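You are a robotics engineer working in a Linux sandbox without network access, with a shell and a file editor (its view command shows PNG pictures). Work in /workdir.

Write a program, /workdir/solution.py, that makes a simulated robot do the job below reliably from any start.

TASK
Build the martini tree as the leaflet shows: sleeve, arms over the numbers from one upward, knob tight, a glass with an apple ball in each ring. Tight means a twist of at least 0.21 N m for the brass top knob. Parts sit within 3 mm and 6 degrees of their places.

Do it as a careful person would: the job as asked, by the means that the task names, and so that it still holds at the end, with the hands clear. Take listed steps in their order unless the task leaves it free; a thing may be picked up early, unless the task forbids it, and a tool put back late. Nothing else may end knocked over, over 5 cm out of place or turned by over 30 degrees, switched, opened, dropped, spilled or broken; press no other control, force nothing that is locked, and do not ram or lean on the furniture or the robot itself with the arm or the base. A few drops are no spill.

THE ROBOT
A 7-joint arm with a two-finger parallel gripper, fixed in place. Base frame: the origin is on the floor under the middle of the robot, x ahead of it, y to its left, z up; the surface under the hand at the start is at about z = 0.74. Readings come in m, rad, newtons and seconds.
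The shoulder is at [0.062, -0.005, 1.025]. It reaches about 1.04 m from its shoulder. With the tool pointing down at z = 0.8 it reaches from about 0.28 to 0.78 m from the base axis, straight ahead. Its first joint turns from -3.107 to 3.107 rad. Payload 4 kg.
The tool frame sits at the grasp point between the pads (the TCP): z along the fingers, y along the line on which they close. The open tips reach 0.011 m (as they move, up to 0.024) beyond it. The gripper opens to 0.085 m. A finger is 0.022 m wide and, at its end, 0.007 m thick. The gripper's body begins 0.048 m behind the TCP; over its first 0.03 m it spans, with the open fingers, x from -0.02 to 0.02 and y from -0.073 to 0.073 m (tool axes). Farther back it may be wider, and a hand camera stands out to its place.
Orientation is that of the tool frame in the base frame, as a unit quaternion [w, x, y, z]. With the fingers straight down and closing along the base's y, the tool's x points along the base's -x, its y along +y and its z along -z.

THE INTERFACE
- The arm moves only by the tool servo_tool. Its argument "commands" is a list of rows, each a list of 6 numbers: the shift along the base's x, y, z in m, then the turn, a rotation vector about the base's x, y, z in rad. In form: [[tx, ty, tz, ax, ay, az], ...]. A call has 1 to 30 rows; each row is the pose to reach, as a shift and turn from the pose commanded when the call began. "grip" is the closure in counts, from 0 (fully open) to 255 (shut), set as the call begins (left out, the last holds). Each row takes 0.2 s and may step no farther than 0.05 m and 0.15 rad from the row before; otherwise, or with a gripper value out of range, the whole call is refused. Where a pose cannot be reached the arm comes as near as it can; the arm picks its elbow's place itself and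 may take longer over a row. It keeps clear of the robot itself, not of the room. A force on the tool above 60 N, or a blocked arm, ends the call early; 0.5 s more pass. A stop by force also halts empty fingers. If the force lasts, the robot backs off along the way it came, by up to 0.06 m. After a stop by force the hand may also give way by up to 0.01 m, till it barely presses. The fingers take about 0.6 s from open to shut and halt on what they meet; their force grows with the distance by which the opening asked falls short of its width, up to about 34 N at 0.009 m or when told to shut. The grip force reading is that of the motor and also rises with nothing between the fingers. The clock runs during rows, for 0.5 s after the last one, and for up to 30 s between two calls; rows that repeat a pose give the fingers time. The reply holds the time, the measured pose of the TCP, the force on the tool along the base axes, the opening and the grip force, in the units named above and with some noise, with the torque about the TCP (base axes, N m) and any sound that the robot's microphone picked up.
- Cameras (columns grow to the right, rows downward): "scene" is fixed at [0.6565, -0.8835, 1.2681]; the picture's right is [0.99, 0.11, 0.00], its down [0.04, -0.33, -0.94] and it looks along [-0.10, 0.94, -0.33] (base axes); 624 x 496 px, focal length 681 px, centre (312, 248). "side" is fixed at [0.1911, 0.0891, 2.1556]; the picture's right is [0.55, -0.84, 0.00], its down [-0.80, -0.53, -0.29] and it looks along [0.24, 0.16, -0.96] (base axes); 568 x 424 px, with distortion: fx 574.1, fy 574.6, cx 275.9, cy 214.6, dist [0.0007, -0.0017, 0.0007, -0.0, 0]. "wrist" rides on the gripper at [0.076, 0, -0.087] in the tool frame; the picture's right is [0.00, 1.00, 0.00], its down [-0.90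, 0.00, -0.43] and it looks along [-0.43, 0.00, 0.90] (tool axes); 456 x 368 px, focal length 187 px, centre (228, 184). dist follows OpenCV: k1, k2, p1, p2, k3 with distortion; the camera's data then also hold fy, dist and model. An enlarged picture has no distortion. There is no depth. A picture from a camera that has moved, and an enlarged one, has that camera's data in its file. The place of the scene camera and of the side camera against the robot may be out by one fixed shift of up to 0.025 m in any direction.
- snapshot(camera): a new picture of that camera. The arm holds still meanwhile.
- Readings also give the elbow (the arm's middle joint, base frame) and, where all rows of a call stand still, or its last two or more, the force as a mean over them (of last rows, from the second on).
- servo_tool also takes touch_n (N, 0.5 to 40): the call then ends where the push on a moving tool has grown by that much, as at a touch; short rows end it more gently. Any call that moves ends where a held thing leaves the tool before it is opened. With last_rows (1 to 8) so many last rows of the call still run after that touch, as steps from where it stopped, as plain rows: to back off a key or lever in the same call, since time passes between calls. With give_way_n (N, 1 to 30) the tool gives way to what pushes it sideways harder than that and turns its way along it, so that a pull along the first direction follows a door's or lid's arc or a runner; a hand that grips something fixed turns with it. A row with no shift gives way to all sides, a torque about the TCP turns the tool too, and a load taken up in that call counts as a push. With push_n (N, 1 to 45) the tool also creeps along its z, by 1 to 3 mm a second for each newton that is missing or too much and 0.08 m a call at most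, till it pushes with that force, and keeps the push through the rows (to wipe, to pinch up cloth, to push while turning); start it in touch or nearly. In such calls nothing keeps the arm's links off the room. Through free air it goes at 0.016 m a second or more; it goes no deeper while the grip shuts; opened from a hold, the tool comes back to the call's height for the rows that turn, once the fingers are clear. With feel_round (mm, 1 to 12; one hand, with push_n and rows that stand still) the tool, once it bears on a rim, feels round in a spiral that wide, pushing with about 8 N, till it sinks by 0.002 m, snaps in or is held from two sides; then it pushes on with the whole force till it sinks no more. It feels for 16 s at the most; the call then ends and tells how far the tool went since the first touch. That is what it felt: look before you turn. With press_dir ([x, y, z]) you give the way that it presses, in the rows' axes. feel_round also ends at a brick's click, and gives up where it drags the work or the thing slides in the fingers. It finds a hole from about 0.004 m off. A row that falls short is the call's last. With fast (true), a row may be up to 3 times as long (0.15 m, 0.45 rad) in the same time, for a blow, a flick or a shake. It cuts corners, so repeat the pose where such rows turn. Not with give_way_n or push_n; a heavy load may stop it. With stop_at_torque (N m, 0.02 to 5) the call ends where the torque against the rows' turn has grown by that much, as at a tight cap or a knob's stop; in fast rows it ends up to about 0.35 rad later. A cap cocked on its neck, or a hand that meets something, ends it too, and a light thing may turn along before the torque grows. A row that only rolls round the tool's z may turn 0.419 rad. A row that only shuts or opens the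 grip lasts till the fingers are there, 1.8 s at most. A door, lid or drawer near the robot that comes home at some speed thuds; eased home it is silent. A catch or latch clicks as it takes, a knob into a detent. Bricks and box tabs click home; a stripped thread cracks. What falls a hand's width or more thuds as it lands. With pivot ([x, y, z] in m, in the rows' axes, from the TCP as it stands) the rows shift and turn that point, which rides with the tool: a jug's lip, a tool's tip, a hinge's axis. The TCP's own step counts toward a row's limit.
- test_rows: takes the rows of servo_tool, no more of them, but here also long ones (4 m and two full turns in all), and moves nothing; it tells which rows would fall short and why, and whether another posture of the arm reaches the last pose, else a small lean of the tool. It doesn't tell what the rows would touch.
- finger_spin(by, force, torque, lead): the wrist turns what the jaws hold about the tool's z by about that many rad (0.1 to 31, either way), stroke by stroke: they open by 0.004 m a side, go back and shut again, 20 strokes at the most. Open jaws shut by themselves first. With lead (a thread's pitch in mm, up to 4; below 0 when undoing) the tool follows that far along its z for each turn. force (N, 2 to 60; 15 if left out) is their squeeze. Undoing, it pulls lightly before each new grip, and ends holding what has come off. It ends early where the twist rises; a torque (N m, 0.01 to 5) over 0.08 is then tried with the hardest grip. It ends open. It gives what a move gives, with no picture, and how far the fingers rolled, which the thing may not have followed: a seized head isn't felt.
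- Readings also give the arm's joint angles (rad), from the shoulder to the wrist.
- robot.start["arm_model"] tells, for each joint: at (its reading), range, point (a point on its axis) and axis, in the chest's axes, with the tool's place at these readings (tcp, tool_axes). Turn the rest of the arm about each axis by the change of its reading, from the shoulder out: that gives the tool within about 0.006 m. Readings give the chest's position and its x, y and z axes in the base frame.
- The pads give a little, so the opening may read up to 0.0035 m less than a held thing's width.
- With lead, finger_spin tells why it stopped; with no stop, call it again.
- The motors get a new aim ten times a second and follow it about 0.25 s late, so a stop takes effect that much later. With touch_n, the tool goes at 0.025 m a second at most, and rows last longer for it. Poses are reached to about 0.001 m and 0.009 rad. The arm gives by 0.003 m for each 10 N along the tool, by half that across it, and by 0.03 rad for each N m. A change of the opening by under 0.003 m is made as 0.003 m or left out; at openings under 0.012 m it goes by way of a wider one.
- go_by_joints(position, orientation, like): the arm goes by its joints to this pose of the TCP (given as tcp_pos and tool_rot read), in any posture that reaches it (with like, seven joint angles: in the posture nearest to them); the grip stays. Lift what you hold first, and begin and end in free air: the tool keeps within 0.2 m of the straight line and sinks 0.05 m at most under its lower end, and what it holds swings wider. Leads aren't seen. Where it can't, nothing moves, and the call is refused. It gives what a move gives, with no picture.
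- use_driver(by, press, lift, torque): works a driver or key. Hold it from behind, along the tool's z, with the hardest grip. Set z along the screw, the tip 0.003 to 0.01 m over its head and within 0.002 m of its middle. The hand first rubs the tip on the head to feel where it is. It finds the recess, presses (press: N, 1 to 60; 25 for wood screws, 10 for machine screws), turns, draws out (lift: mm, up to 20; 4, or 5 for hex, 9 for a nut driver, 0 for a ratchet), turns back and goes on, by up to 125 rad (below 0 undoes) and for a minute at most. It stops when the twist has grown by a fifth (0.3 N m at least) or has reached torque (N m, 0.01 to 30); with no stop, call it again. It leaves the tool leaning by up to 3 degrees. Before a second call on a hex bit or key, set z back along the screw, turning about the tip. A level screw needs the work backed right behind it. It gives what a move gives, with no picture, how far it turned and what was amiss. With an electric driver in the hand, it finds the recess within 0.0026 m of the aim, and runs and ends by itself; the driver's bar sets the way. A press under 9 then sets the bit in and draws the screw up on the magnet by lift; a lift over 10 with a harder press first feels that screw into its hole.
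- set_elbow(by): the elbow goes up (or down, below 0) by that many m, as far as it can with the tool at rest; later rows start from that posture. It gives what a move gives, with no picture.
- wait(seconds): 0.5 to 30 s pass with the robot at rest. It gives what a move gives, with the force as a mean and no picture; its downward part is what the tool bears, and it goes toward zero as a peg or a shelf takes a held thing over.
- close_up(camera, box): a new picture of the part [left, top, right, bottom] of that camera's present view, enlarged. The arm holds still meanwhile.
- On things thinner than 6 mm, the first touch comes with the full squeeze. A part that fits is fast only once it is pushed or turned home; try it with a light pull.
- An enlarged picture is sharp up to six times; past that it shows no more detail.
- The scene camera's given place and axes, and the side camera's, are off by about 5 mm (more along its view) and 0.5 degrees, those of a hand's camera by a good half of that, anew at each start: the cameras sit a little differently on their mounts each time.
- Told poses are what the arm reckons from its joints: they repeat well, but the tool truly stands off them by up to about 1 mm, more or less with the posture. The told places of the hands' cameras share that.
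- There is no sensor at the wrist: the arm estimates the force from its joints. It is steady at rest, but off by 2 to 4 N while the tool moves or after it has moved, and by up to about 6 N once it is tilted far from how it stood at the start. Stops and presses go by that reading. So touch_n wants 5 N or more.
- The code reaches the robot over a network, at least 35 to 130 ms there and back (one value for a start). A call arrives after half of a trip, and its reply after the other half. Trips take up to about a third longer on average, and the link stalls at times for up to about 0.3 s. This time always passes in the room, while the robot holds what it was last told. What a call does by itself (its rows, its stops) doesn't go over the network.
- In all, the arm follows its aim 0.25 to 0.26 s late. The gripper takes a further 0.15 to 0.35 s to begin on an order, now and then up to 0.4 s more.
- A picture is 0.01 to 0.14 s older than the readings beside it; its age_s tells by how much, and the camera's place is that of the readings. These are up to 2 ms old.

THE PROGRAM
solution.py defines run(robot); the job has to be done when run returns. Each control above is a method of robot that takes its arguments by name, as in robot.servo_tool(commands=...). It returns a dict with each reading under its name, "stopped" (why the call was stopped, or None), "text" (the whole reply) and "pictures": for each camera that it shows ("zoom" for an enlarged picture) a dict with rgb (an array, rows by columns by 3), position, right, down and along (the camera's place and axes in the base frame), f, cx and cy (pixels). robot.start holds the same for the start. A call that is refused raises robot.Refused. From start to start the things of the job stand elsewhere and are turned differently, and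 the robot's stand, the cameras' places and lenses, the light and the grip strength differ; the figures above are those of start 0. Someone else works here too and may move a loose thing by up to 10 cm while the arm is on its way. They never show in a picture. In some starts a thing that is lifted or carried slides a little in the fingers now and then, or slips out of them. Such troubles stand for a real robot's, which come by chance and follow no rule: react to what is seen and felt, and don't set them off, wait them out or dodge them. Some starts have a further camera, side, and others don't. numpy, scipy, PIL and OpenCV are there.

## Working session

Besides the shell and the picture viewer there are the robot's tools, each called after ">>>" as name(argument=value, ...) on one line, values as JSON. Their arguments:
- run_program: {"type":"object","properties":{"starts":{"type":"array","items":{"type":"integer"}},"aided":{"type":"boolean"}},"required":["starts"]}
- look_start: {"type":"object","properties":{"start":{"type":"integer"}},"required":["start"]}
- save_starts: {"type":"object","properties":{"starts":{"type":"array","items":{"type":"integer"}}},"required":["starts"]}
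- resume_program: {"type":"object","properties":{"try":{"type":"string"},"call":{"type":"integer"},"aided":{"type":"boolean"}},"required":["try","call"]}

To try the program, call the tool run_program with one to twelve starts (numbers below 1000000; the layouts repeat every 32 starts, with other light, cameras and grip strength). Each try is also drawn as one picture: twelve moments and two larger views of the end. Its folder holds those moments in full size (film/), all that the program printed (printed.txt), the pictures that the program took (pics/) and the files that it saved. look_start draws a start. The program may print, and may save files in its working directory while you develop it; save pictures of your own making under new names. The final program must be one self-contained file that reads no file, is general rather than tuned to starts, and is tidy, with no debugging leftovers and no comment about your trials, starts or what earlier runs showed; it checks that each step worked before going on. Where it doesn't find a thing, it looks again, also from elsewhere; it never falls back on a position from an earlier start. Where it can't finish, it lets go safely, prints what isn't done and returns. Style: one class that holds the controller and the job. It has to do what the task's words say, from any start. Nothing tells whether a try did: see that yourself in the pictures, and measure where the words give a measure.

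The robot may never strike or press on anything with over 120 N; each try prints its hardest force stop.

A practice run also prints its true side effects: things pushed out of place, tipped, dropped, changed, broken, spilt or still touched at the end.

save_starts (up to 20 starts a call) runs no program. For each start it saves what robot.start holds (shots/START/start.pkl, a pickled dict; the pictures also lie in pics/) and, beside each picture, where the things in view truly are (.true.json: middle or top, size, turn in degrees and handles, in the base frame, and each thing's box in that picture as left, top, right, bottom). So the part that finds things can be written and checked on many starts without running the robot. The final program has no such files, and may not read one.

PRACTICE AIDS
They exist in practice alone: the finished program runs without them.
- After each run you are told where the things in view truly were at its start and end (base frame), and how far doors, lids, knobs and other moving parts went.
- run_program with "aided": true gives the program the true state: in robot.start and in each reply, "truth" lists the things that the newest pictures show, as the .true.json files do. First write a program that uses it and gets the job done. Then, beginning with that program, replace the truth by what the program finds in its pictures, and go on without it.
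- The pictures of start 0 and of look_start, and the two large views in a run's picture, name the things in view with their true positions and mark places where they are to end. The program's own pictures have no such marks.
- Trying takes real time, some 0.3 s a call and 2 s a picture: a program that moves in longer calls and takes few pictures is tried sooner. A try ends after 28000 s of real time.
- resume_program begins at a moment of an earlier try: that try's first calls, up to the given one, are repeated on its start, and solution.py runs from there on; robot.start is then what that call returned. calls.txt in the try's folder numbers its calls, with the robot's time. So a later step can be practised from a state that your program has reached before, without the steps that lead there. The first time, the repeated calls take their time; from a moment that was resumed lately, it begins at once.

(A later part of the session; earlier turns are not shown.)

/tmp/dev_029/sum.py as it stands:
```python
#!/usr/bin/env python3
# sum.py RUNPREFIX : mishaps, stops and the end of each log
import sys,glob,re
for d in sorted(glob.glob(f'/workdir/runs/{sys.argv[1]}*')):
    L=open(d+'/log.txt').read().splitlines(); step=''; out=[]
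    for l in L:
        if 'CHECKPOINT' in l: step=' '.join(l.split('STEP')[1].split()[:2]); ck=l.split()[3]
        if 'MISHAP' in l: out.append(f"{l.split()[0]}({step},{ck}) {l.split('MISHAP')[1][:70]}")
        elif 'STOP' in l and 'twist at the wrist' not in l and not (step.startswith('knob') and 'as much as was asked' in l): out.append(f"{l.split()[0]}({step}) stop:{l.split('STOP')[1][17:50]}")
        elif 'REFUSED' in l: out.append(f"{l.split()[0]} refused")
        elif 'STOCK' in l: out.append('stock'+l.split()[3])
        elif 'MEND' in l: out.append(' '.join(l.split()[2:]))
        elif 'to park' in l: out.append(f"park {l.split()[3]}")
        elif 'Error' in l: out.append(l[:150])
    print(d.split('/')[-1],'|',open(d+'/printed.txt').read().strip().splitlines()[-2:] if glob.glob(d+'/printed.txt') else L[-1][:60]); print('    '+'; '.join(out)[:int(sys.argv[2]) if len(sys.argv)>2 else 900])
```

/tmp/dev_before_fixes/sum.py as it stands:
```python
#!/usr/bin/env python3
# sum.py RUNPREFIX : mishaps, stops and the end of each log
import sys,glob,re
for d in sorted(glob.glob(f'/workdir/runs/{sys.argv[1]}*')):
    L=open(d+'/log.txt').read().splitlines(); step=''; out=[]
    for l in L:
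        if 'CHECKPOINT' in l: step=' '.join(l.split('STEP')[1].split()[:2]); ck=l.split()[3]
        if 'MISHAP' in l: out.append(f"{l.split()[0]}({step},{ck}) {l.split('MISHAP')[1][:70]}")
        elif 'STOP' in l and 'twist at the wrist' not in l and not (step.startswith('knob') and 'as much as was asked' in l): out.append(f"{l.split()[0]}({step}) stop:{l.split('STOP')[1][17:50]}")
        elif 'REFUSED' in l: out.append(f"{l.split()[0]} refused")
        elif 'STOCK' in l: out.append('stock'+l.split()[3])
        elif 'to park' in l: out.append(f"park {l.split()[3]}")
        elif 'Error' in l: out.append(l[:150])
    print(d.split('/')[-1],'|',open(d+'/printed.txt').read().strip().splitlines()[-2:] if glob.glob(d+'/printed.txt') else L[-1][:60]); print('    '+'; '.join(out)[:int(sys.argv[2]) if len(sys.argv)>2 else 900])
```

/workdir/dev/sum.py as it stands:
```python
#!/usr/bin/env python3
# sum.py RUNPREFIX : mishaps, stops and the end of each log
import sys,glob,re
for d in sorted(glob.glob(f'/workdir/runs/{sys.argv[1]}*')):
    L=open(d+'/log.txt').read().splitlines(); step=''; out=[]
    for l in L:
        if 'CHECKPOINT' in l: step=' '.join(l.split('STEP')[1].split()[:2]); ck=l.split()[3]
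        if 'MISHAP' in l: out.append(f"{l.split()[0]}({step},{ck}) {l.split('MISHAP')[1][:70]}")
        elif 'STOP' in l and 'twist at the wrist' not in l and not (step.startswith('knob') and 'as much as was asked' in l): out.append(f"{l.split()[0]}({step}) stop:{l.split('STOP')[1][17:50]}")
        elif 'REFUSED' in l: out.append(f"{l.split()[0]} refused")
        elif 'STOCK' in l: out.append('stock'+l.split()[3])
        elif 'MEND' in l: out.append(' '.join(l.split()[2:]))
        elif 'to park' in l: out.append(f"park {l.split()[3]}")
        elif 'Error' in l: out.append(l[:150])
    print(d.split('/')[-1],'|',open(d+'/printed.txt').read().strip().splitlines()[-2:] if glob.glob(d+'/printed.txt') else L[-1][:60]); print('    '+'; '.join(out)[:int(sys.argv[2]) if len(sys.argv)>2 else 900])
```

```bash
cd /workdir; cat dev/make.py; ls
```

```text
#!/usr/bin/env python3
# make.py final | make.py [until=NAME] [resume=runs/X/ckN.pkl] [code=FILE]
import sys,glob,os
src=''.join(open(f).read() for f in sorted(glob.glob('/workdir/dev/p[0-9]_*.py')))
if sys.argv[1:]==['final']: src=''.join(l for l in src.splitlines(True) if not l.rstrip().endswith('# DEBUG'))
else:
    cfg=dict(a.split('=',1) for a in sys.argv[1:])
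    if 'resume' in cfg: cfg['resume']=os.path.abspath(os.path.join('/workdir',cfg['resume']))
    if 'code' in cfg: cfg['code']=open(cfg['code']).read()
    src+=open('/workdir/dev/dbg.py').read()+f'\nCONFIG = {cfg!r}\n'
compile(src,'solution.py','exec'); open('/workdir/solution.py','w').write(src)
dev
pics
runs
shots
solution.py
start0
```

```bash
cd /workdir; mkdir -p dev/bak046 && cp dev/p[0-9]_*.py dev/bak046/; python dev/make.py final; wc solution.py; awk 'length>120' solution.py; grep -n -i -E "debug|CONFIG|log\(|pickle|open\(|trial|start [0-9]" solution.py; python -m pyflakes solution.py 2>&1 | head; python dev/sum.py 046 | tail -60
```

```text
  1977  13472 110063 solution.py
645:    light = np.log(colours([view], points).mean(2) + 10)
660:    light = np.log([colours([view], points).mean(2) + 10 for view in views])
718:    red, green, blue = np.moveaxis(np.log((colour + 4) / (grey + 4)), -1, 0)
python3.13: No module named pyflakes
046_start100 | ['The martini tree is built.', 'real 2030 cpu 263 calls 1040']
    stock17; park glass; park knob; 263(arm 1) stop:: the force on the tool changed b; 281(arm 2) stop:: the held thing left the tool; t; 281(arm 2,ck267)  stopped in row 5: the held thing left the tool; the commanded pose is; stock13; stock1; park knob; park knob; 716(glass 2,ck705)  the glass is not where it was; stock8
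046_start103 | ['The martini tree is built.', 'real 1602 cpu 159 calls 699']
    stock17; 188 refused; 376(glass 0) stop:: the force on the tool changed b; park glass; 519(glass 4) stop:: the force on the tool changed b; 525(glass 4) stop:: the force on the tool changed b; 531(glass 4) stop:: the force on the tool changed b
046_start109 | ['The martini tree is built.', 'real 1643 cpu 166 calls 672']
    stock17; 160 refused
046_start111 | ['The martini tree is built.', 'real 1579 cpu 162 calls 669']
    stock17; 135(sleeve 0) stop:: the force on the tool changed b; 156 refused
046_start123 | ['The martini tree is built.', 'real 2139 cpu 308 calls 1050']
    stock17; 226(arm 1) stop:: the force on the tool changed b; 229(arm 1) stop:: the force on the tool changed b; 232(arm 1) stop:: the force on the tool changed b; 233(arm 1) stop:: the force on the tool changed b; 235(arm 1) stop:: the force on the tool changed b; 238(arm 1) stop:: the force on the tool changed b; 241(arm 1) stop:: the force on the tool changed b; 244(arm 1) stop:: the force on the tool changed b; park knob; park glass; 576(glass 4,ck566)  the glass is not where it was let go; stock5; stock1; 716(glass 4,ck716)  found no glass that can be gripped; stock5; stock1; park glass; 881(glass 4) stop:: the force on the tool changed b
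046_start90 | ['The martini tree is built.', 'real 1519 cpu 172 calls 672']
    stock17; 130 refused; 130 refused; 164 refused; 198 refused
046_start92 | ['The martini tree is built.', 'real 1683 cpu 178 calls 792']
    stock16; stock1; 207 refused; 208 refused; park knob; 271 refused; 305 refused; 620(glass 4) stop:: the force on the tool changed b
046_start93 | ['The martini tree is built.', 'real 1874 cpu 229 calls 865']
    stock17; 189(arm 1) stop:: the held thing left the tool; t; 189(arm 1,ck175)  stopped in row 7: the held thing left the tool; the commanded pose is; stock15; 289(arm 1,ck279)  the arm is not where it was; stock15; 571(glass 0) stop:: the force on the tool changed b
046_start96 | ['The martini tree is built.', 'real 1482 cpu 169 calls 670']
    stock17; 157 refused; 412(glass 1) stop:: the force on the tool changed b; 504(glass 4) stop:: the force on the tool changed b
046_start99 | ['The martini tree is built.', 'real 2339 cpu 406 calls 1081']
    stock17; 123(sleeve 0,ck119)  the base has been moved; park glass; 255 refused; 287 refused; park knob; 386 refused; 387(knob 0) stop:eft the tool; the commanded pose ; 387(knob 0,ck385)  the held thing left the tool; the commanded pose is now the measured ; stock11; park knob; park knob; park knob; park knob; 552 refused; 577(knob 0) stop:eft the tool; the commanded pose ; 577(knob 0,ck575)  the held thing left the tool; the commanded pose is now the measured ; stock11; park knob; park knob; 707 refused; 708 refused; 853(glass 2) stop:: the force on the tool changed b
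```

```bash
cd /workdir; sed -n 1,520p solution.py
```

```text
"""Builds the martini tree: sleeve, five arms, knob, five glasses and five apple balls.

Everything is found with the hand camera by fitting the parts' outlines to its pictures.  Grips and
routes are planned against what was seen, and every step is looked at before the next one begins.
Lengths are in metres, poses are 4 x 4 matrices in the base frame.
"""
from contextlib import suppress
from functools import lru_cache, partial
from itertools import combinations, islice, product
from types import SimpleNamespace as Record

import cv2
import numpy as np
from numpy.linalg import inv, norm
from scipy.ndimage import gaussian_filter1d
from scipy.optimize import linear_sum_assignment
from scipy.spatial import ConvexHull, cKDTree
from scipy.spatial.distance import cdist
from scipy.spatial.transform import Rotation

DEG = np.pi / 180
UP = np.array([0.0, 0.0, 1.0])

# The room and the kit.  A part's origin is the middle of its underside (a ball's is its centre).
TABLE, BOARD = 0.740, 0.008
DISC, SHOULDER, ROD_TOP, ROD_FLAT, BORE_FLAT = 0.0145, 0.2205, 0.237, 0.0069, 0.00723
SLEEVE, HUB, HUB_RADIUS = 0.070, 0.028, 0.014
RING_AT, RING_INNER, RING_OUTER, RING_TOP, BAR = 0.085, 0.0205, 0.0245, 0.008, 0.0045
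RIM, RIM_RADIUS, GLASS_WAIST, BALL, BALL_SEAT = 0.085, 0.028, 0.073, 0.011, 0.0635
PITCH_MM, TIGHT = 1.25, 0.21
ASKEW = 3.5 * DEG  # a glass that leans more is set into its ring again
CROWN = 0.125  # the tree needs this much room round its rod
KIT = {"arm": 5, "sleeve": 1, "glass": 5, "ball": 5, "knob": 1}
STEPS = [(kind, number) for kind in ("sleeve", "arm", "knob", "glass", "ball") for number in range(KIT[kind])]
SURE = {"base": 0.5, "arm": 0.62, "sleeve": 0.55, "glass": 0.46, "ball": 0.5, "knob": 0.55}  # least score of a fit
PROFILES = {  # (radius, height) of the turned shapes
    "base": [(0.0746, 0), (0.0745, DISC - 0.0005)],
    "sleeve": [(HUB_RADIUS, 0), (HUB_RADIUS, SLEEVE)],
    "arm": [(HUB_RADIUS, 0), (HUB_RADIUS, HUB)],
    "knob": [(0.012, 0), (0.012, 0.013), (0.015, 0.016), (0.01485, 0.028), (0.007, 0.0335), (0, 0.035)],
    "glass": [(0.019, 0), (0.019, 0.002), (0.005, 0.005), (0.003, 0.009), (0.003, 0.045), (RIM_RADIUS, RIM)],
    "ball": [(BALL * np.cos(a), BALL * np.sin(a)) for a in np.linspace(-np.pi / 2, np.pi / 2, 9)],
}
DIGITS = (".###.. ####.. ..##.. ..##.. ..##.. ..##.. ..##.. ######",  # the numbers on the base, row by row
          ".####. ##..## ....## ...##. ..##.. .##... ##.... ######",
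          ".####. ##..## ....## ..###. ....## ....## ##..## .####.",
          "...##. ..###. ..###. .#.##. ##.##. ###### ...##. ...##.",
          "###### ##.... ##.... #####. ....## ....## ##..## .####.")
MIDDLE = {"base": (0, 0, DISC), "sleeve": (0, 0, SLEEVE / 2), "arm": (0.0475, 0, 0.008),
          "knob": (0, 0, 0.018), "glass": (0, 0, 0.05), "ball": (0, 0, 0)}
PIVOT = {"base": DISC, "sleeve": SLEEVE / 2, "arm": HUB / 2, "knob": 0.018, "glass": GLASS_WAIST, "ball": 0}  # of a fit
# Ways to lie on level ground: roll and pitch in degrees, and the number of headings.
USUAL = {"arm": [(0, 0, 72)], "sleeve": [(0, 0, 1), (0, 90, 36)], "glass": [(0, 0, 1), (0, 84, 60)],
         "ball": [(0, 0, 1)], "knob": [(0, 0, 1), (0, 90, 30), (0, 77, 20), (0, 110, 20), (0, 138, 16)]}
UNUSUAL = {"arm": [(0, 11, 60), (0, -12, 60), (17, 0, 60), (-17, 0, 60), (180, 11, 60), (90, -7, 60), (-90, -7, 60)],
           "sleeve": [(0, 82, 36), (0, 12, 12)], "glass": [(0, 180, 1), (0, 77, 60), (0, 91, 60), (0, 12, 12)],
           "knob": [(0, 124, 18), (0, 160, 10), (0, 180, 1), (0, 20, 8)]}
PARKED = {"arm": [(0, 0, 18), (90, -7, 8), (-90, -7, 8), (180, 11, 8)], "sleeve": [(0, 0, 1), (0, 180, 1), (0, 90, 12)],
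          "glass": [(0, 0, 1), (0, 84, 12)], "ball": [(0, 0, 1)], "knob": [(0, 0, 1), (0, 90, 12)]}
ON_ITS_RING = {"arm": [(0, 58, 18), (0, 72, 18)]}  # halfway in turning over an arm that lies upside down


class Mishap(Exception):
    """A step did not go as planned; it is worth another try."""


class NoWay(Mishap):
    """The arm cannot get to a pose; another pose may do."""


# ---------------------------------------------------------------------------------------- geometry

def pose(origin=(0, 0, 0), axes=None):
    result = np.zeros(np.shape(origin)[:-1] + (4, 4)) + np.eye(4)
    result[..., :3, 3] = origin
    if axes is not None:
        result[..., :3, :3] = axes
    return result


def turn(axis, angle):
    """Pose or poses turned about the axis "x", "y" or "z"."""
    i, j = {"x": (1, 2), "y": (2, 0), "z": (0, 1)}[axis]
    result = np.zeros(np.shape(angle) + (4, 4)) + np.eye(4)
    result[..., i, i] = result[..., j, j] = np.cos(angle)
    result[..., j, i] = np.sin(angle)
    result[..., i, j] = -np.sin(angle)
    return result


def shifted(start, shift=(0, 0, 0), twist=(0, 0, 0), about=None):
    """The pose after a shift and a turn about a point (its origin unless given), in base axes."""
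    about = start[:3, 3] if about is None else about
    return pose(about + shift, cv2.Rodrigues(np.array(twist, float))[0]) @ pose(-about) @ start


def difference(start, end):
    """Shift and rotation vector that lead from one pose to the other."""
    return np.r_[end[:3, 3] - start[:3, 3], Rotation.from_matrix(end[:3, :3] @ start[:3, :3].T).as_rotvec()]


def carry(frame, points):
    return np.asarray(points) @ frame[:3, :3].T + frame[:3, 3]


def unit(vectors):
    return vectors / (norm(vectors, axis=-1, keepdims=True) + 1e-12)


def heading(angle):
    return np.stack([np.cos(angle), np.sin(angle), np.zeros_like(angle)], -1)


# ------------------------------------------------------------------------------------------ shapes

def circle(radius, height, x=0.0, gap=0.0):
    """Points and tangents, side by side, round a level circle."""
    angles = np.linspace(gap, 2 * np.pi - gap, int(np.clip(radius * 3500, 16, 120)), endpoint=False)
    return np.c_[radius * heading(angles) + (x, 0, height), heading(angles + np.pi / 2)]


def line(start, end, step=0.0018):
    start, end = np.array(start, float), np.array(end, float)
    count = int(np.clip(norm(end - start) / step, 2, 40))
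    share = (np.arange(count)[:, None] + 0.75) / (count + 0.5)
    return np.c_[start + share * (end - start), np.tile(unit(end - start), (count, 1))]


def corners(flat, height):
    """Corners of the pentagon that has a flat towards x."""
    return heading((36 + 72 * np.arange(5)) * DEG) * flat / np.cos(36 * DEG) + height * UP


def pentagon(flat, height):
    points = corners(flat, height)
    return np.vstack([line(points[i - 1], points[i], 0.0012) for i in range(5)])


def flanks(profile, eye):
    """The lines along which the eye grazes a turned shape."""
    lines = [np.zeros((0, 6))]
    for (r0, z0), (r1, z1) in zip(profile, profile[1:]):
        cosine = (r0 + (r1 - r0) / (z1 - z0) * (eye[2] - z0)) / (norm(eye[:2]) + 1e-9)
        if abs(cosine) < 0.95 and z1 - z0 > 0.0025:
            for side in (-1, 1):
                out = heading(np.arctan2(eye[1], eye[0]) + side * np.arccos(cosine))
                lines.append(line(r0 * out + z0 * UP, r1 * out + z1 * UP))
    return np.vstack(lines)


def solid(kind, points, skin=0.0002):
    """Whether points in a part's frame lie in it, deeper than the skin."""
    x, y, z = np.moveaxis(points, -1, 0)
    radii, heights = np.transpose(PROFILES[kind])
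    radius = np.hypot(x, y)
    across = radius * np.cos((np.arctan2(y, x) + 36 * DEG) % (72 * DEG) - 36 * DEG)
    inside = (radius < np.interp(z, heights, radii) - skin) & (z > heights[0] + skin) & (z < heights[-1] - skin)
    if kind in ("sleeve", "arm") and skin < 0.001:
        inside &= across > BORE_FLAT + skin / 4
    if kind == "arm":
        ring = np.hypot(x - RING_AT, y)
        flat = (abs(y) < BAR - skin) & (x > 0.012) & (x < RING_AT - RING_INNER - skin)
        flat |= (ring > RING_INNER + skin) & (ring < RING_OUTER - skin)
        inside |= flat & (z > skin) & (z < RING_TOP - skin)
    if kind == "base":
        inside |= (z > 0) & np.where(z < SHOULDER - skin, across < ROD_FLAT - skin,
                                     (radius < 0.004 - skin) & (z < ROD_TOP - 0.001))
    return inside


def outline(kind, eye):
    """Points and tangents on the edges of a part that an eye at this place in its frame sees."""
    profile = PROFILES[kind]
    if kind == "ball":
        facing = Rotation.align_vectors(eye, UP)[0].as_matrix()
        rim = circle(BALL * np.sqrt(1 - (BALL / norm(eye)) ** 2), BALL ** 2 / norm(eye))
        return np.c_[rim[:, :3] @ facing.T, rim[:, 3:] @ facing.T]
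    if kind == "glass":
        edges = [circle(0.019, 0.001), flanks(profile[3:5], eye)]
        unhidden = [circle(RIM_RADIUS, RIM), circle(0.0264, RIM)[::2], flanks(profile[4:], eye)]
        if eye[2] - 0.047 > 0.9 * norm(eye[:2]):  # the bottom of the bowl shows
            unhidden += [circle(0.0041, 0.0466), circle(0.0022, 0.0467)]
    else:
        edges, unhidden = [flanks(profile, eye)] + [circle(*corner) for corner in profile[:4]], []
    if kind in ("sleeve", "arm"):
        edges += [pentagon(BORE_FLAT, height) for _, height in profile]
    if kind == "knob":
        edges.append(circle(0.0043, 0))
    if kind == "arm":
        for height in (0, RING_TOP):
            edges += [circle(radius, height, RING_AT, 0.3)[::2] for radius in (RING_INNER, RING_OUTER)]
            edges += [line((0.015, y, height), (0.06, y, height)) for y in (-BAR, BAR)]
    if kind == "base":
        edges += [pentagon(ROD_FLAT, SHOULDER), circle(0.003, ROD_TOP)]
        edges += [line(top - 0.06 * UP, top, 0.003) for top in corners(ROD_FLAT, SHOULDER)]
        for angle in 72 * DEG * np.arange(5):
            marks = carry(turn("z", angle), [(x, y, DISC) for y in (-0.00095, 0.00095) for x in (0.0193, 0.0407)])
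            edges += [line(*marks[:2]), line(*marks[2:])]
    edges = np.vstack(edges)
    steps = np.r_[np.linspace(0.0006, 0.03, 24), np.linspace(0.036, 0.24 if kind == "base" else 0.09, 18)]
    rays = edges[:, None, :3] + steps[:, None] * unit(eye - edges[:, :3])[:, None]
    hidden = solid(kind, rays).any(1)
    if kind == "knob" and eye[2] > 0.04:  # from above it shows no creases, only its contour
        hidden |= solid(kind, 2 * edges[:, None, :3] - rays).any(1)
    return np.vstack([edges[~hidden]] + unhidden)


@lru_cache(maxsize=None)
def sketch(kind, x, y, z):
    """A fixed number of outline points for an eye in the rounded direction x, y, z."""
    edges = outline(kind, 0.45 * unit(np.array([x, y, z + 0.01])) + MIDDLE[kind])
    return edges[np.linspace(0, len(edges) - 1, 64).astype(int)]


@lru_cache(maxsize=None)
def cloud(kind):
    """Points on the surface of a part, for the planning of moves."""
    profile = np.array(PROFILES[kind])
    if kind == "base":
        profile = np.r_[profile, [(0.0085, DISC), (0.0085, SHOULDER), (0.004, SHOULDER), (0.004, ROD_TOP)]]
    if kind in ("sleeve", "arm"):
        profile = np.r_[profile, [(0.008, profile[-1, 1])]]
    length = np.r_[0, np.cumsum(norm(np.diff(profile, axis=0), axis=1))]
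    along = np.union1d(length, np.arange(0, length[-1], 0.004))
    rings = zip(*(np.interp(along, length, column) for column in profile.T))
    points = [circle(radius, height)[::1 if radius > 0.04 else 2, :3] for radius, height in rings]
    if kind == "arm":
        for height in (0, RING_TOP):
            points.append(circle(RING_OUTER, height, RING_AT)[::2, :3])
            points += [line((0.012, y, height), (0.062, y, height), 0.003)[:, :3] for y in (-BAR, BAR)]
    return np.vstack(points)


def middle(thing):
    return carry(thing.pose, MIDDLE[thing.kind])


def surface(thing):
    return carry(thing.pose, cloud(thing.kind))


def without(things, *these):
    return [thing for thing in things if not any(thing is this for this in these)]


@lru_cache(maxsize=16)
def search_tree(poses, kinds, fixtures):
    """A search tree over the surfaces of parts and further points; poses and points come as bytes."""
    parts = [carry(frame, cloud(kind)) for frame, kind in zip(np.frombuffer(poses).reshape(-1, 4, 4), kinds)]
    return cKDTree(np.vstack(parts + [np.frombuffer(fixtures).reshape(-1, 3), SHOULDER_AT]), balanced_tree=False)


def overlap(first, second):
    """Whether two things, as they were seen, reach too far into each other to be both there."""
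    return norm(middle(first) - middle(second)) < 0.15 and any(
        solid(one.kind, carry(inv(one.pose), np.vstack([surface(other), middle(other)])), 0.003).any()
        for one, other in ((first, second), (second, first)))


# -------------------------------------------------------------------------------- the hand and arm

OPEN = 0.085
FOREARM = 0.075  # the room that the forearm needs round its middle line
POINT_DOWN = turn("y", np.pi)
SHOULDER_AT, LINKS = np.array([0.06, 0.0, 1.025]), (0.4208, 0.3144, 0.3095)
JOINT_LIMITS = np.array([3.054, 2.199, 3.054, 2.53, 3.054, 2.042, 3.054])
SWIVELS = np.array([0, -15, 15, -30, 30, -50, 50] * 2) * DEG


def fingertip(opening):
    """How far the fingers reach beyond the TCP."""
    return np.sqrt(0.0571 ** 2 - (opening / 2 - 0.0055) ** 2) - 0.0326


def hand_blocks(opening):
    """The hand as rows of x0, x1, y0, y1, z0, z1 and corner radius, in the tool frame with y mirrored."""
    y, tip = opening / 2, fingertip(opening)
    return np.array([
        (-0.011, 0.011, y, y + 0.008, tip - 0.038, tip, 0),                    # pad
        (-0.009, 0.009, y, y + 0.014, tip - 0.040, tip - 0.012, 0),            # back of the finger
        (-0.0195, 0.0195, y + 0.001, y + 0.016, tip - 0.058, tip - 0.040, 0),  # inner knuckle
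        (-0.015, 0.015, y + 0.012, y + 0.033, tip - 0.060, tip - 0.038, 0),    # outer knuckle
        (-0.02, 0.02, -0.01, min(y + 0.047, 0.075), -0.100, -0.048, 0),        # palm and links
        (-0.0375, 0.0375, -0.0375, 0.0375, -0.250, -0.088, 0.0375),            # housing
        (-0.048, 0.048, -0.048, 0.048, -0.360, -0.250, 0.048),                 # wrist
        (-0.053, -0.029, -0.016, 0.016, -0.123, -0.085, 0),                    # connector box
        (0.060, 0.096, -0.016, 0.016, -0.122, -0.089, 0),                      # camera
        (0.030, 0.070, -0.010, 0.010, -0.140, -0.108, 0),                      # its bracket
        (0.030, 0.075, -0.047, 0.047, -0.170, -0.142, 0),                      # the arm's sensor head
    ])


def hand_corners(opening):
    """The corners of the hand's blocks, with a fourth column of ones."""
    return np.array([(x, side * block[3], z, 1) for block in hand_blocks(opening)
                     for x, z, side in product(block[0:2], block[4:6], (-1, 1))])


def pad_edges(opening):
    """The edges of the two pads that the hand camera sees against the background."""
    tip, edges = fingertip(opening), []
    for side in (-1, 1):
        y = side * (opening / 2 + 0.00012)
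        edges += [line((-0.011, y, tip - 0.034), (-0.011, y, tip - 0.008), 0.0007),
                  line((-0.005, y, tip), (0.005, y, tip), 0.0005),
                  line((0.0087, y + side * 0.002, tip), (0.0087, y + side * 0.005, tip), 0.0003)]
    return np.vstack(edges)


def hand_distance(points, opening):
    """Distance to the hand of points given in the tool frame."""
    blocks = hand_blocks(opening)
    low, high, rounding = blocks[:, 0:6:2], blocks[:, 1:6:2], blocks[:, 6]
    mirrored = np.c_[points[:, 0], abs(points[:, 1]), points[:, 2]][:, None]
    x, y, z = np.moveaxis(np.maximum(low - mirrored, mirrored - high), -1, 0)
    across = np.hypot(np.maximum(x + rounding, 0), np.maximum(y + rounding, 0)) - rounding
    return np.hypot(np.maximum(across, 0), np.maximum(z, 0)).min(1)


def behind_hand(eye, points, opening, margin):
    """Whether the fingers or the palm hide these points from the eye; all in the tool frame."""
    blocks = hand_blocks(opening)[:5]
    low, high = blocks[:, 0:6:2] - margin, blocks[:, 1:6:2] + margin
    hidden, rays = np.zeros(len(points), bool), points - eye
    near = rays[:, 0] * (0.03 - eye[2]) < rays[:, 2] * (0.015 + margin - eye[0])
    for mirror in ((1, 1, 1), (1, -1, 1)):
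        first, second = ((side - eye * mirror) / (rays[near, None] * mirror + 1e-9) for side in (low, high))
        enters, leaves = np.minimum(first, second).max(2), np.maximum(first, second).min(2)
        hidden[near] |= ((enters < leaves) & (enters < 1) & (leaves > 0)).any(1)
    return hidden


def forward(joints):
    """Elbow, wrist centre and tool pose for joint angles."""
    q = np.moveaxis(np.asarray(joints), -1, 0)
    elbow = pose(SHOULDER_AT) @ turn("z", q[0]) @ turn("y", q[1]) @ pose(LINKS[0] * UP)
    wrist = elbow @ turn("z", -q[2]) @ turn("y", q[3]) @ pose(LINKS[1] * UP)
    tool = wrist @ turn("z", -q[4]) @ turn("y", q[5]) @ turn("z", np.pi - q[6]) @ pose(LINKS[2] * UP)
    return elbow[..., :3, 3], wrist[..., :3, 3], tool


def inverse(tools):
    """Joint angles for tool poses: one set for each swivel of the elbow and each flip of the wrist."""
    tools = np.asarray(tools)[..., None, :, :]
    upper, lower, hand = LINKS
    wrist = tools[..., :3, 3] - hand * tools[..., :3, 2] - SHOULDER_AT
    span, out = np.clip(norm(wrist, axis=-1, keepdims=True), 0.15, upper + lower - 1e-5), unit(wrist)
    up = unit(UP - out * out[..., 2:])
    along = (span ** 2 + upper ** 2 - lower ** 2) / (2 * span)
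    bulge = np.cos(SWIVELS)[:, None] * up + np.sin(SWIVELS)[:, None] * np.cross(out, up)
    elbow = along * out + np.sqrt(upper ** 2 - along ** 2) * bulge
    q1, q2 = np.arctan2(elbow[..., 1], elbow[..., 0]), np.arccos(np.clip(elbow[..., 2] / upper, -1, 1))
    axes = turn("z", q1) @ turn("y", q2)
    forearm = np.einsum("...ji,...j->...i", axes[..., :3, :3], unit(span * out - elbow))
    q3, q4 = -np.arctan2(forearm[..., 1], forearm[..., 0]), np.arccos(np.clip(forearm[..., 2], -1, 1))
    rest = np.swapaxes(axes @ turn("z", -q3) @ turn("y", q4), -1, -2) @ tools @ turn("z", np.pi)
    flip = np.repeat([1, -1], len(SWIVELS) // 2)
    q5 = -np.arctan2(flip * rest[..., 1, 2], flip * rest[..., 0, 2])
    q7 = -np.arctan2(flip * rest[..., 2, 1], -flip * rest[..., 2, 0])
    return np.stack([q1, q2, q3, q4, q5, flip * np.arccos(np.clip(rest[..., 2, 2], -1, 1)), q7], -1)


def mast_distance(joints):
    """How far the middle line of the arm keeps from the robot's own mast and the head on it."""
    elbow, wrist, tool = forward(joints)
    points = np.concatenate([np.linspace(SHOULDER_AT, elbow, 4), np.linspace(elbow, wrist, 4)[1:],
                             np.linspace(wrist, tool[..., :3, 3], 4)[1:]])
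    mast = norm(points[..., :2] - (-0.06, 0.18), axis=-1) - 0.03
    head = norm(np.maximum(abs(points - (-0.04, 0.18, 1.515)) - (0.11, 0.10, 0.045), 0), axis=-1)
    return np.minimum(mast, head).min(0)


def postures(paths, current):
    """For each path of tool poses: the best joint angles along it and their cost (inf: out of reach)."""
    if len(paths) > 100:  # in batches, to save memory
        batches = [postures(paths[first:first + 100], current) for first in range(0, len(paths), 100)]
        return map(np.concatenate, zip(*batches))
    q = inverse(paths)
    room = JOINT_LIMITS - abs(q)
    room[..., 1] = np.minimum(room[..., 1], q[..., 1] + 0.05)
    room[..., 2] = 2.0 - abs(q[..., 2])
    room[..., 3] = np.minimum(room[..., 3], q[..., 3] - 0.1)
    room[..., 5] = np.minimum(room[..., 5], abs(q[..., 5]) - 0.1)
    room = room.min(1)
    cost = 0.6 * abs(SWIVELS) + 3 * np.maximum(0.45 - room, 0).sum(-1) + 0.06 * abs(q[:, 0] - current).sum(-1)
    cost += 0.4 * (q[:, 0, :, 5] < 0) + 0.3 * abs(q[:, 0, :, 2])
    from_mast = mast_distance(q).min(1)
    cost += 30 * np.maximum(0.11 - from_mast, 0)
    cost[(room.min(-1) < 0.12) | (from_mast < 0.065) | (abs(np.diff(q, axis=1)) > 1.2).any((1, 3))] = np.inf
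    best, index = cost.argmin(1), np.arange(len(q))
    return q[index, :, best], cost[index, best]


# ---------------------------------------------------------------------------------------- pictures

MARGIN = 100  # blank pixels round the edge planes


def project(view, points):
    """Column and row of points in a view."""
    local = (points - view.camera[:3, 3]) @ view.camera[:3, :3]
    return view.focal * local[..., :2] / np.maximum(local[..., 2:], 1e-3) + view.centre


def in_sight(view, points, border=3, margin=0.001):
    """Whether points are in the picture and not behind the hand."""
    pixels = project(view, points)
    seen = ((pixels > border) & (pixels < np.array(view.image.shape[1::-1]) - 1 - border)).all(1)
    local = inv(view.tool)
    seen[seen] = ~behind_hand(carry(local, view.camera[:3, 3]), carry(local, points[seen]), view.opening, margin)
    return seen


def sample(image, pixels):
    """Interpolated values of an image at an array of columns and rows."""
    flat = pixels.reshape(1, -1, 2).astype(np.float32)
    values = [cv2.remap(image, flat[:, first:first + 30000], None, cv2.INTER_LINEAR, borderMode=cv2.BORDER_REPLICATE)
              for first in range(0, flat.shape[1], 30000)]
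    return np.hstack(values).reshape(pixels.shape[:-1] + image.shape[2:])



def edge_field(image):
    """The colour gradient with its angle doubled, so that it has no sign, and the level of its noise."""
    smooth = cv2.GaussianBlur(image, (0, 0), 0.7)
    dx, dy = (cv2.Sobel(smooth, cv2.CV_32F, *order, scale=0.125) for order in ((1, 0), (0, 1)))
    field = np.dstack([(dx * dx - dy * dy).sum(2), 2 * (dx * dy).sum(2)])
    strength = np.sqrt(norm(field, axis=2, keepdims=True)) + 1e-6
    return field / strength, 1.0 + 3 * float(np.percentile(strength[::3, ::3], 30))


def edge_planes(view):
    """At half size, for each of eight directions: how much more of an edge is near than for the others."""
    strength = norm(view.edges, axis=2) + 1e-6
    clear = strength ** 2 / (strength ** 2 + view.noise ** 2)
    planes = []
    for angle in np.arange(8) * np.pi / 4:
        aligned = np.maximum(view.edges @ np.float32([np.cos(angle), np.sin(angle)]) / strength, 0) ** 2
        near = cv2.dilate(cv2.blur(clear * aligned, (3, 3)), np.ones((3, 3)))
        planes.append(cv2.GaussianBlur(near, (0, 0), 1.0)[::2, ::2])
    planes = 100 * (planes - np.mean(planes, 0))
    return np.pad(planes.astype(np.int8), ((0, 0), (MARGIN, MARGIN), (MARGIN, MARGIN)))


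def normals_of(view, edges):
    """Pixels and normals in a view of points with tangents."""
    pixels = project(view, edges[..., :3])
    return pixels, unit(project(view, edges[..., :3] + 1e-4 * edges[..., 3:]) - pixels)[..., ::-1] * (-1, 1)


def nearest_edges(view, pixels, normals, reach):
    """The offset along each normal to the most likely edge within reach, and how clear that edge is."""
    step = max(0.5, reach / 12)
    offsets = step * np.arange(-np.ceil(reach / step) - 1, np.ceil(reach / step) + 2)
    along = np.array([-1.2, 0, 1.2])[:, None] * (normals[:, None, ::-1] * (-1, 1))
    grid = pixels[:, None, None] + offsets[:, None, None] * normals[:, None, None] + along[:, None]
    doubled = np.c_[normals[:, 0] ** 2 - normals[:, 1] ** 2, 2 * normals[:, 0] * normals[:, 1]]
    field = sample(view.edges, grid).mean(2)
    slope = np.maximum(np.einsum("ijk,ik->ij", field, doubled), 0) ** 3 / ((field ** 2).sum(2) + 1e-6)
    before, here, after = slope[:, :-2], slope[:, 1:-1], slope[:, 2:]
    weight = np.sqrt(here) * (here >= before) * (here > after) * np.exp(-(offsets[1:-1] / reach) ** 2)
    best = np.arange(len(pixels)), weight.argmax(1)
    between = 0.5 * (before - after)[best] / np.minimum((before - 2 * here + after)[best], -1e-6)
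    strength = here[best] * (weight[best] > 0)
    return offsets[1:-1][best[1]] + step * between.clip(-1, 1), strength ** 2 / (strength ** 2 + view.noise ** 2)


def placed(frame, edges):
    return np.concatenate([carry(frame, edges[..., :3]), edges[..., 3:] @ frame[:3, :3].T], -1)


def visible_outline(view, kind, frame, others=()):
    """The edges of a part that a view shows, in the part's frame."""
    eye = view.camera[:3, 3]
    if not in_sight(view, carry(frame, cloud(kind)[::12])).any():
        return np.zeros((0, 6))
    edges = outline(kind, carry(inv(frame), eye))
    edges = edges[in_sight(view, carry(frame, edges[:, :3]))]
    for other in others:
        if not solid(other.kind, carry(inv(other.pose) @ frame, [MIDDLE[kind]])).any():  # else a ball in its glass
            ends = carry(inv(other.pose) @ frame, edges[:, :3])
            rays = unit(carry(inv(other.pose), eye) - ends)
            size, towards = norm(cloud(other.kind) - MIDDLE[other.kind], axis=1).max(), MIDDLE[other.kind] - ends
            near = norm(np.cross(towards, rays), axis=1) < size
            steps = ((towards * rays).sum(1)[near, None] + np.arange(-size, size, 0.003)).clip(0.002)
            near[near] = solid(other.kind, ends[near, None] + steps[..., None] * rays[near, None], -0.0003).any(1)
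            edges = edges[~near]
    return edges


def adjust(sights, spread, reaches, start=0):
    """The unknowns, each within its spread, that lay outlines on the edges in pictures, and how well they do.

    A sight is a view, outline points, a function of the unknowns that gives the pose of the outline, and
    the play: how far the arm's own error may have moved that one view.  The score is the share of the
    outlines that shows as an edge, less what chance would give.
    """
    sights = [sight for sight in sights if len(sight[1]) > 3]
    count = len(spread)
    spread = np.r_[spread, np.repeat([sight[3] + 1e-7 for sight in sights], 2)]
    unknowns = np.zeros(len(spread))
    unknowns[:count] = start

    def drawn(number):
        view, edges, frame_of, _ = sights[number]
        edges = placed(frame_of(unknowns[:count]), edges)
        pixels, normals = normals_of(view, edges)
        per_metre = view.focal / norm(edges[:, :3].mean(0) - view.camera[:3, 3])
        return pixels, pixels + per_metre * unknowns[count + 2 * number:][:2], normals, per_metre

    for reach in reaches if sights else ():
        rows, offsets, weights, scales = [], [], [], []
        for number, (view, edges, frame_of, _) in enumerate(sights):
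            plain, pixels, normals, per_metre = drawn(number)
            offset, clear = nearest_edges(view, pixels, normals, max(1.5, reach * per_metre))
            moved = [project(view, carry(frame_of(near), edges[:, :3]))
                     for near in unknowns[:count] + 1e-5 * np.eye(count)]
            rows.append(np.c_[((moved - plain) * normals).sum(2).T / 1e-5,
                              np.kron(np.eye(len(sights))[number], per_metre * normals)])
            offsets.append(offset)
```

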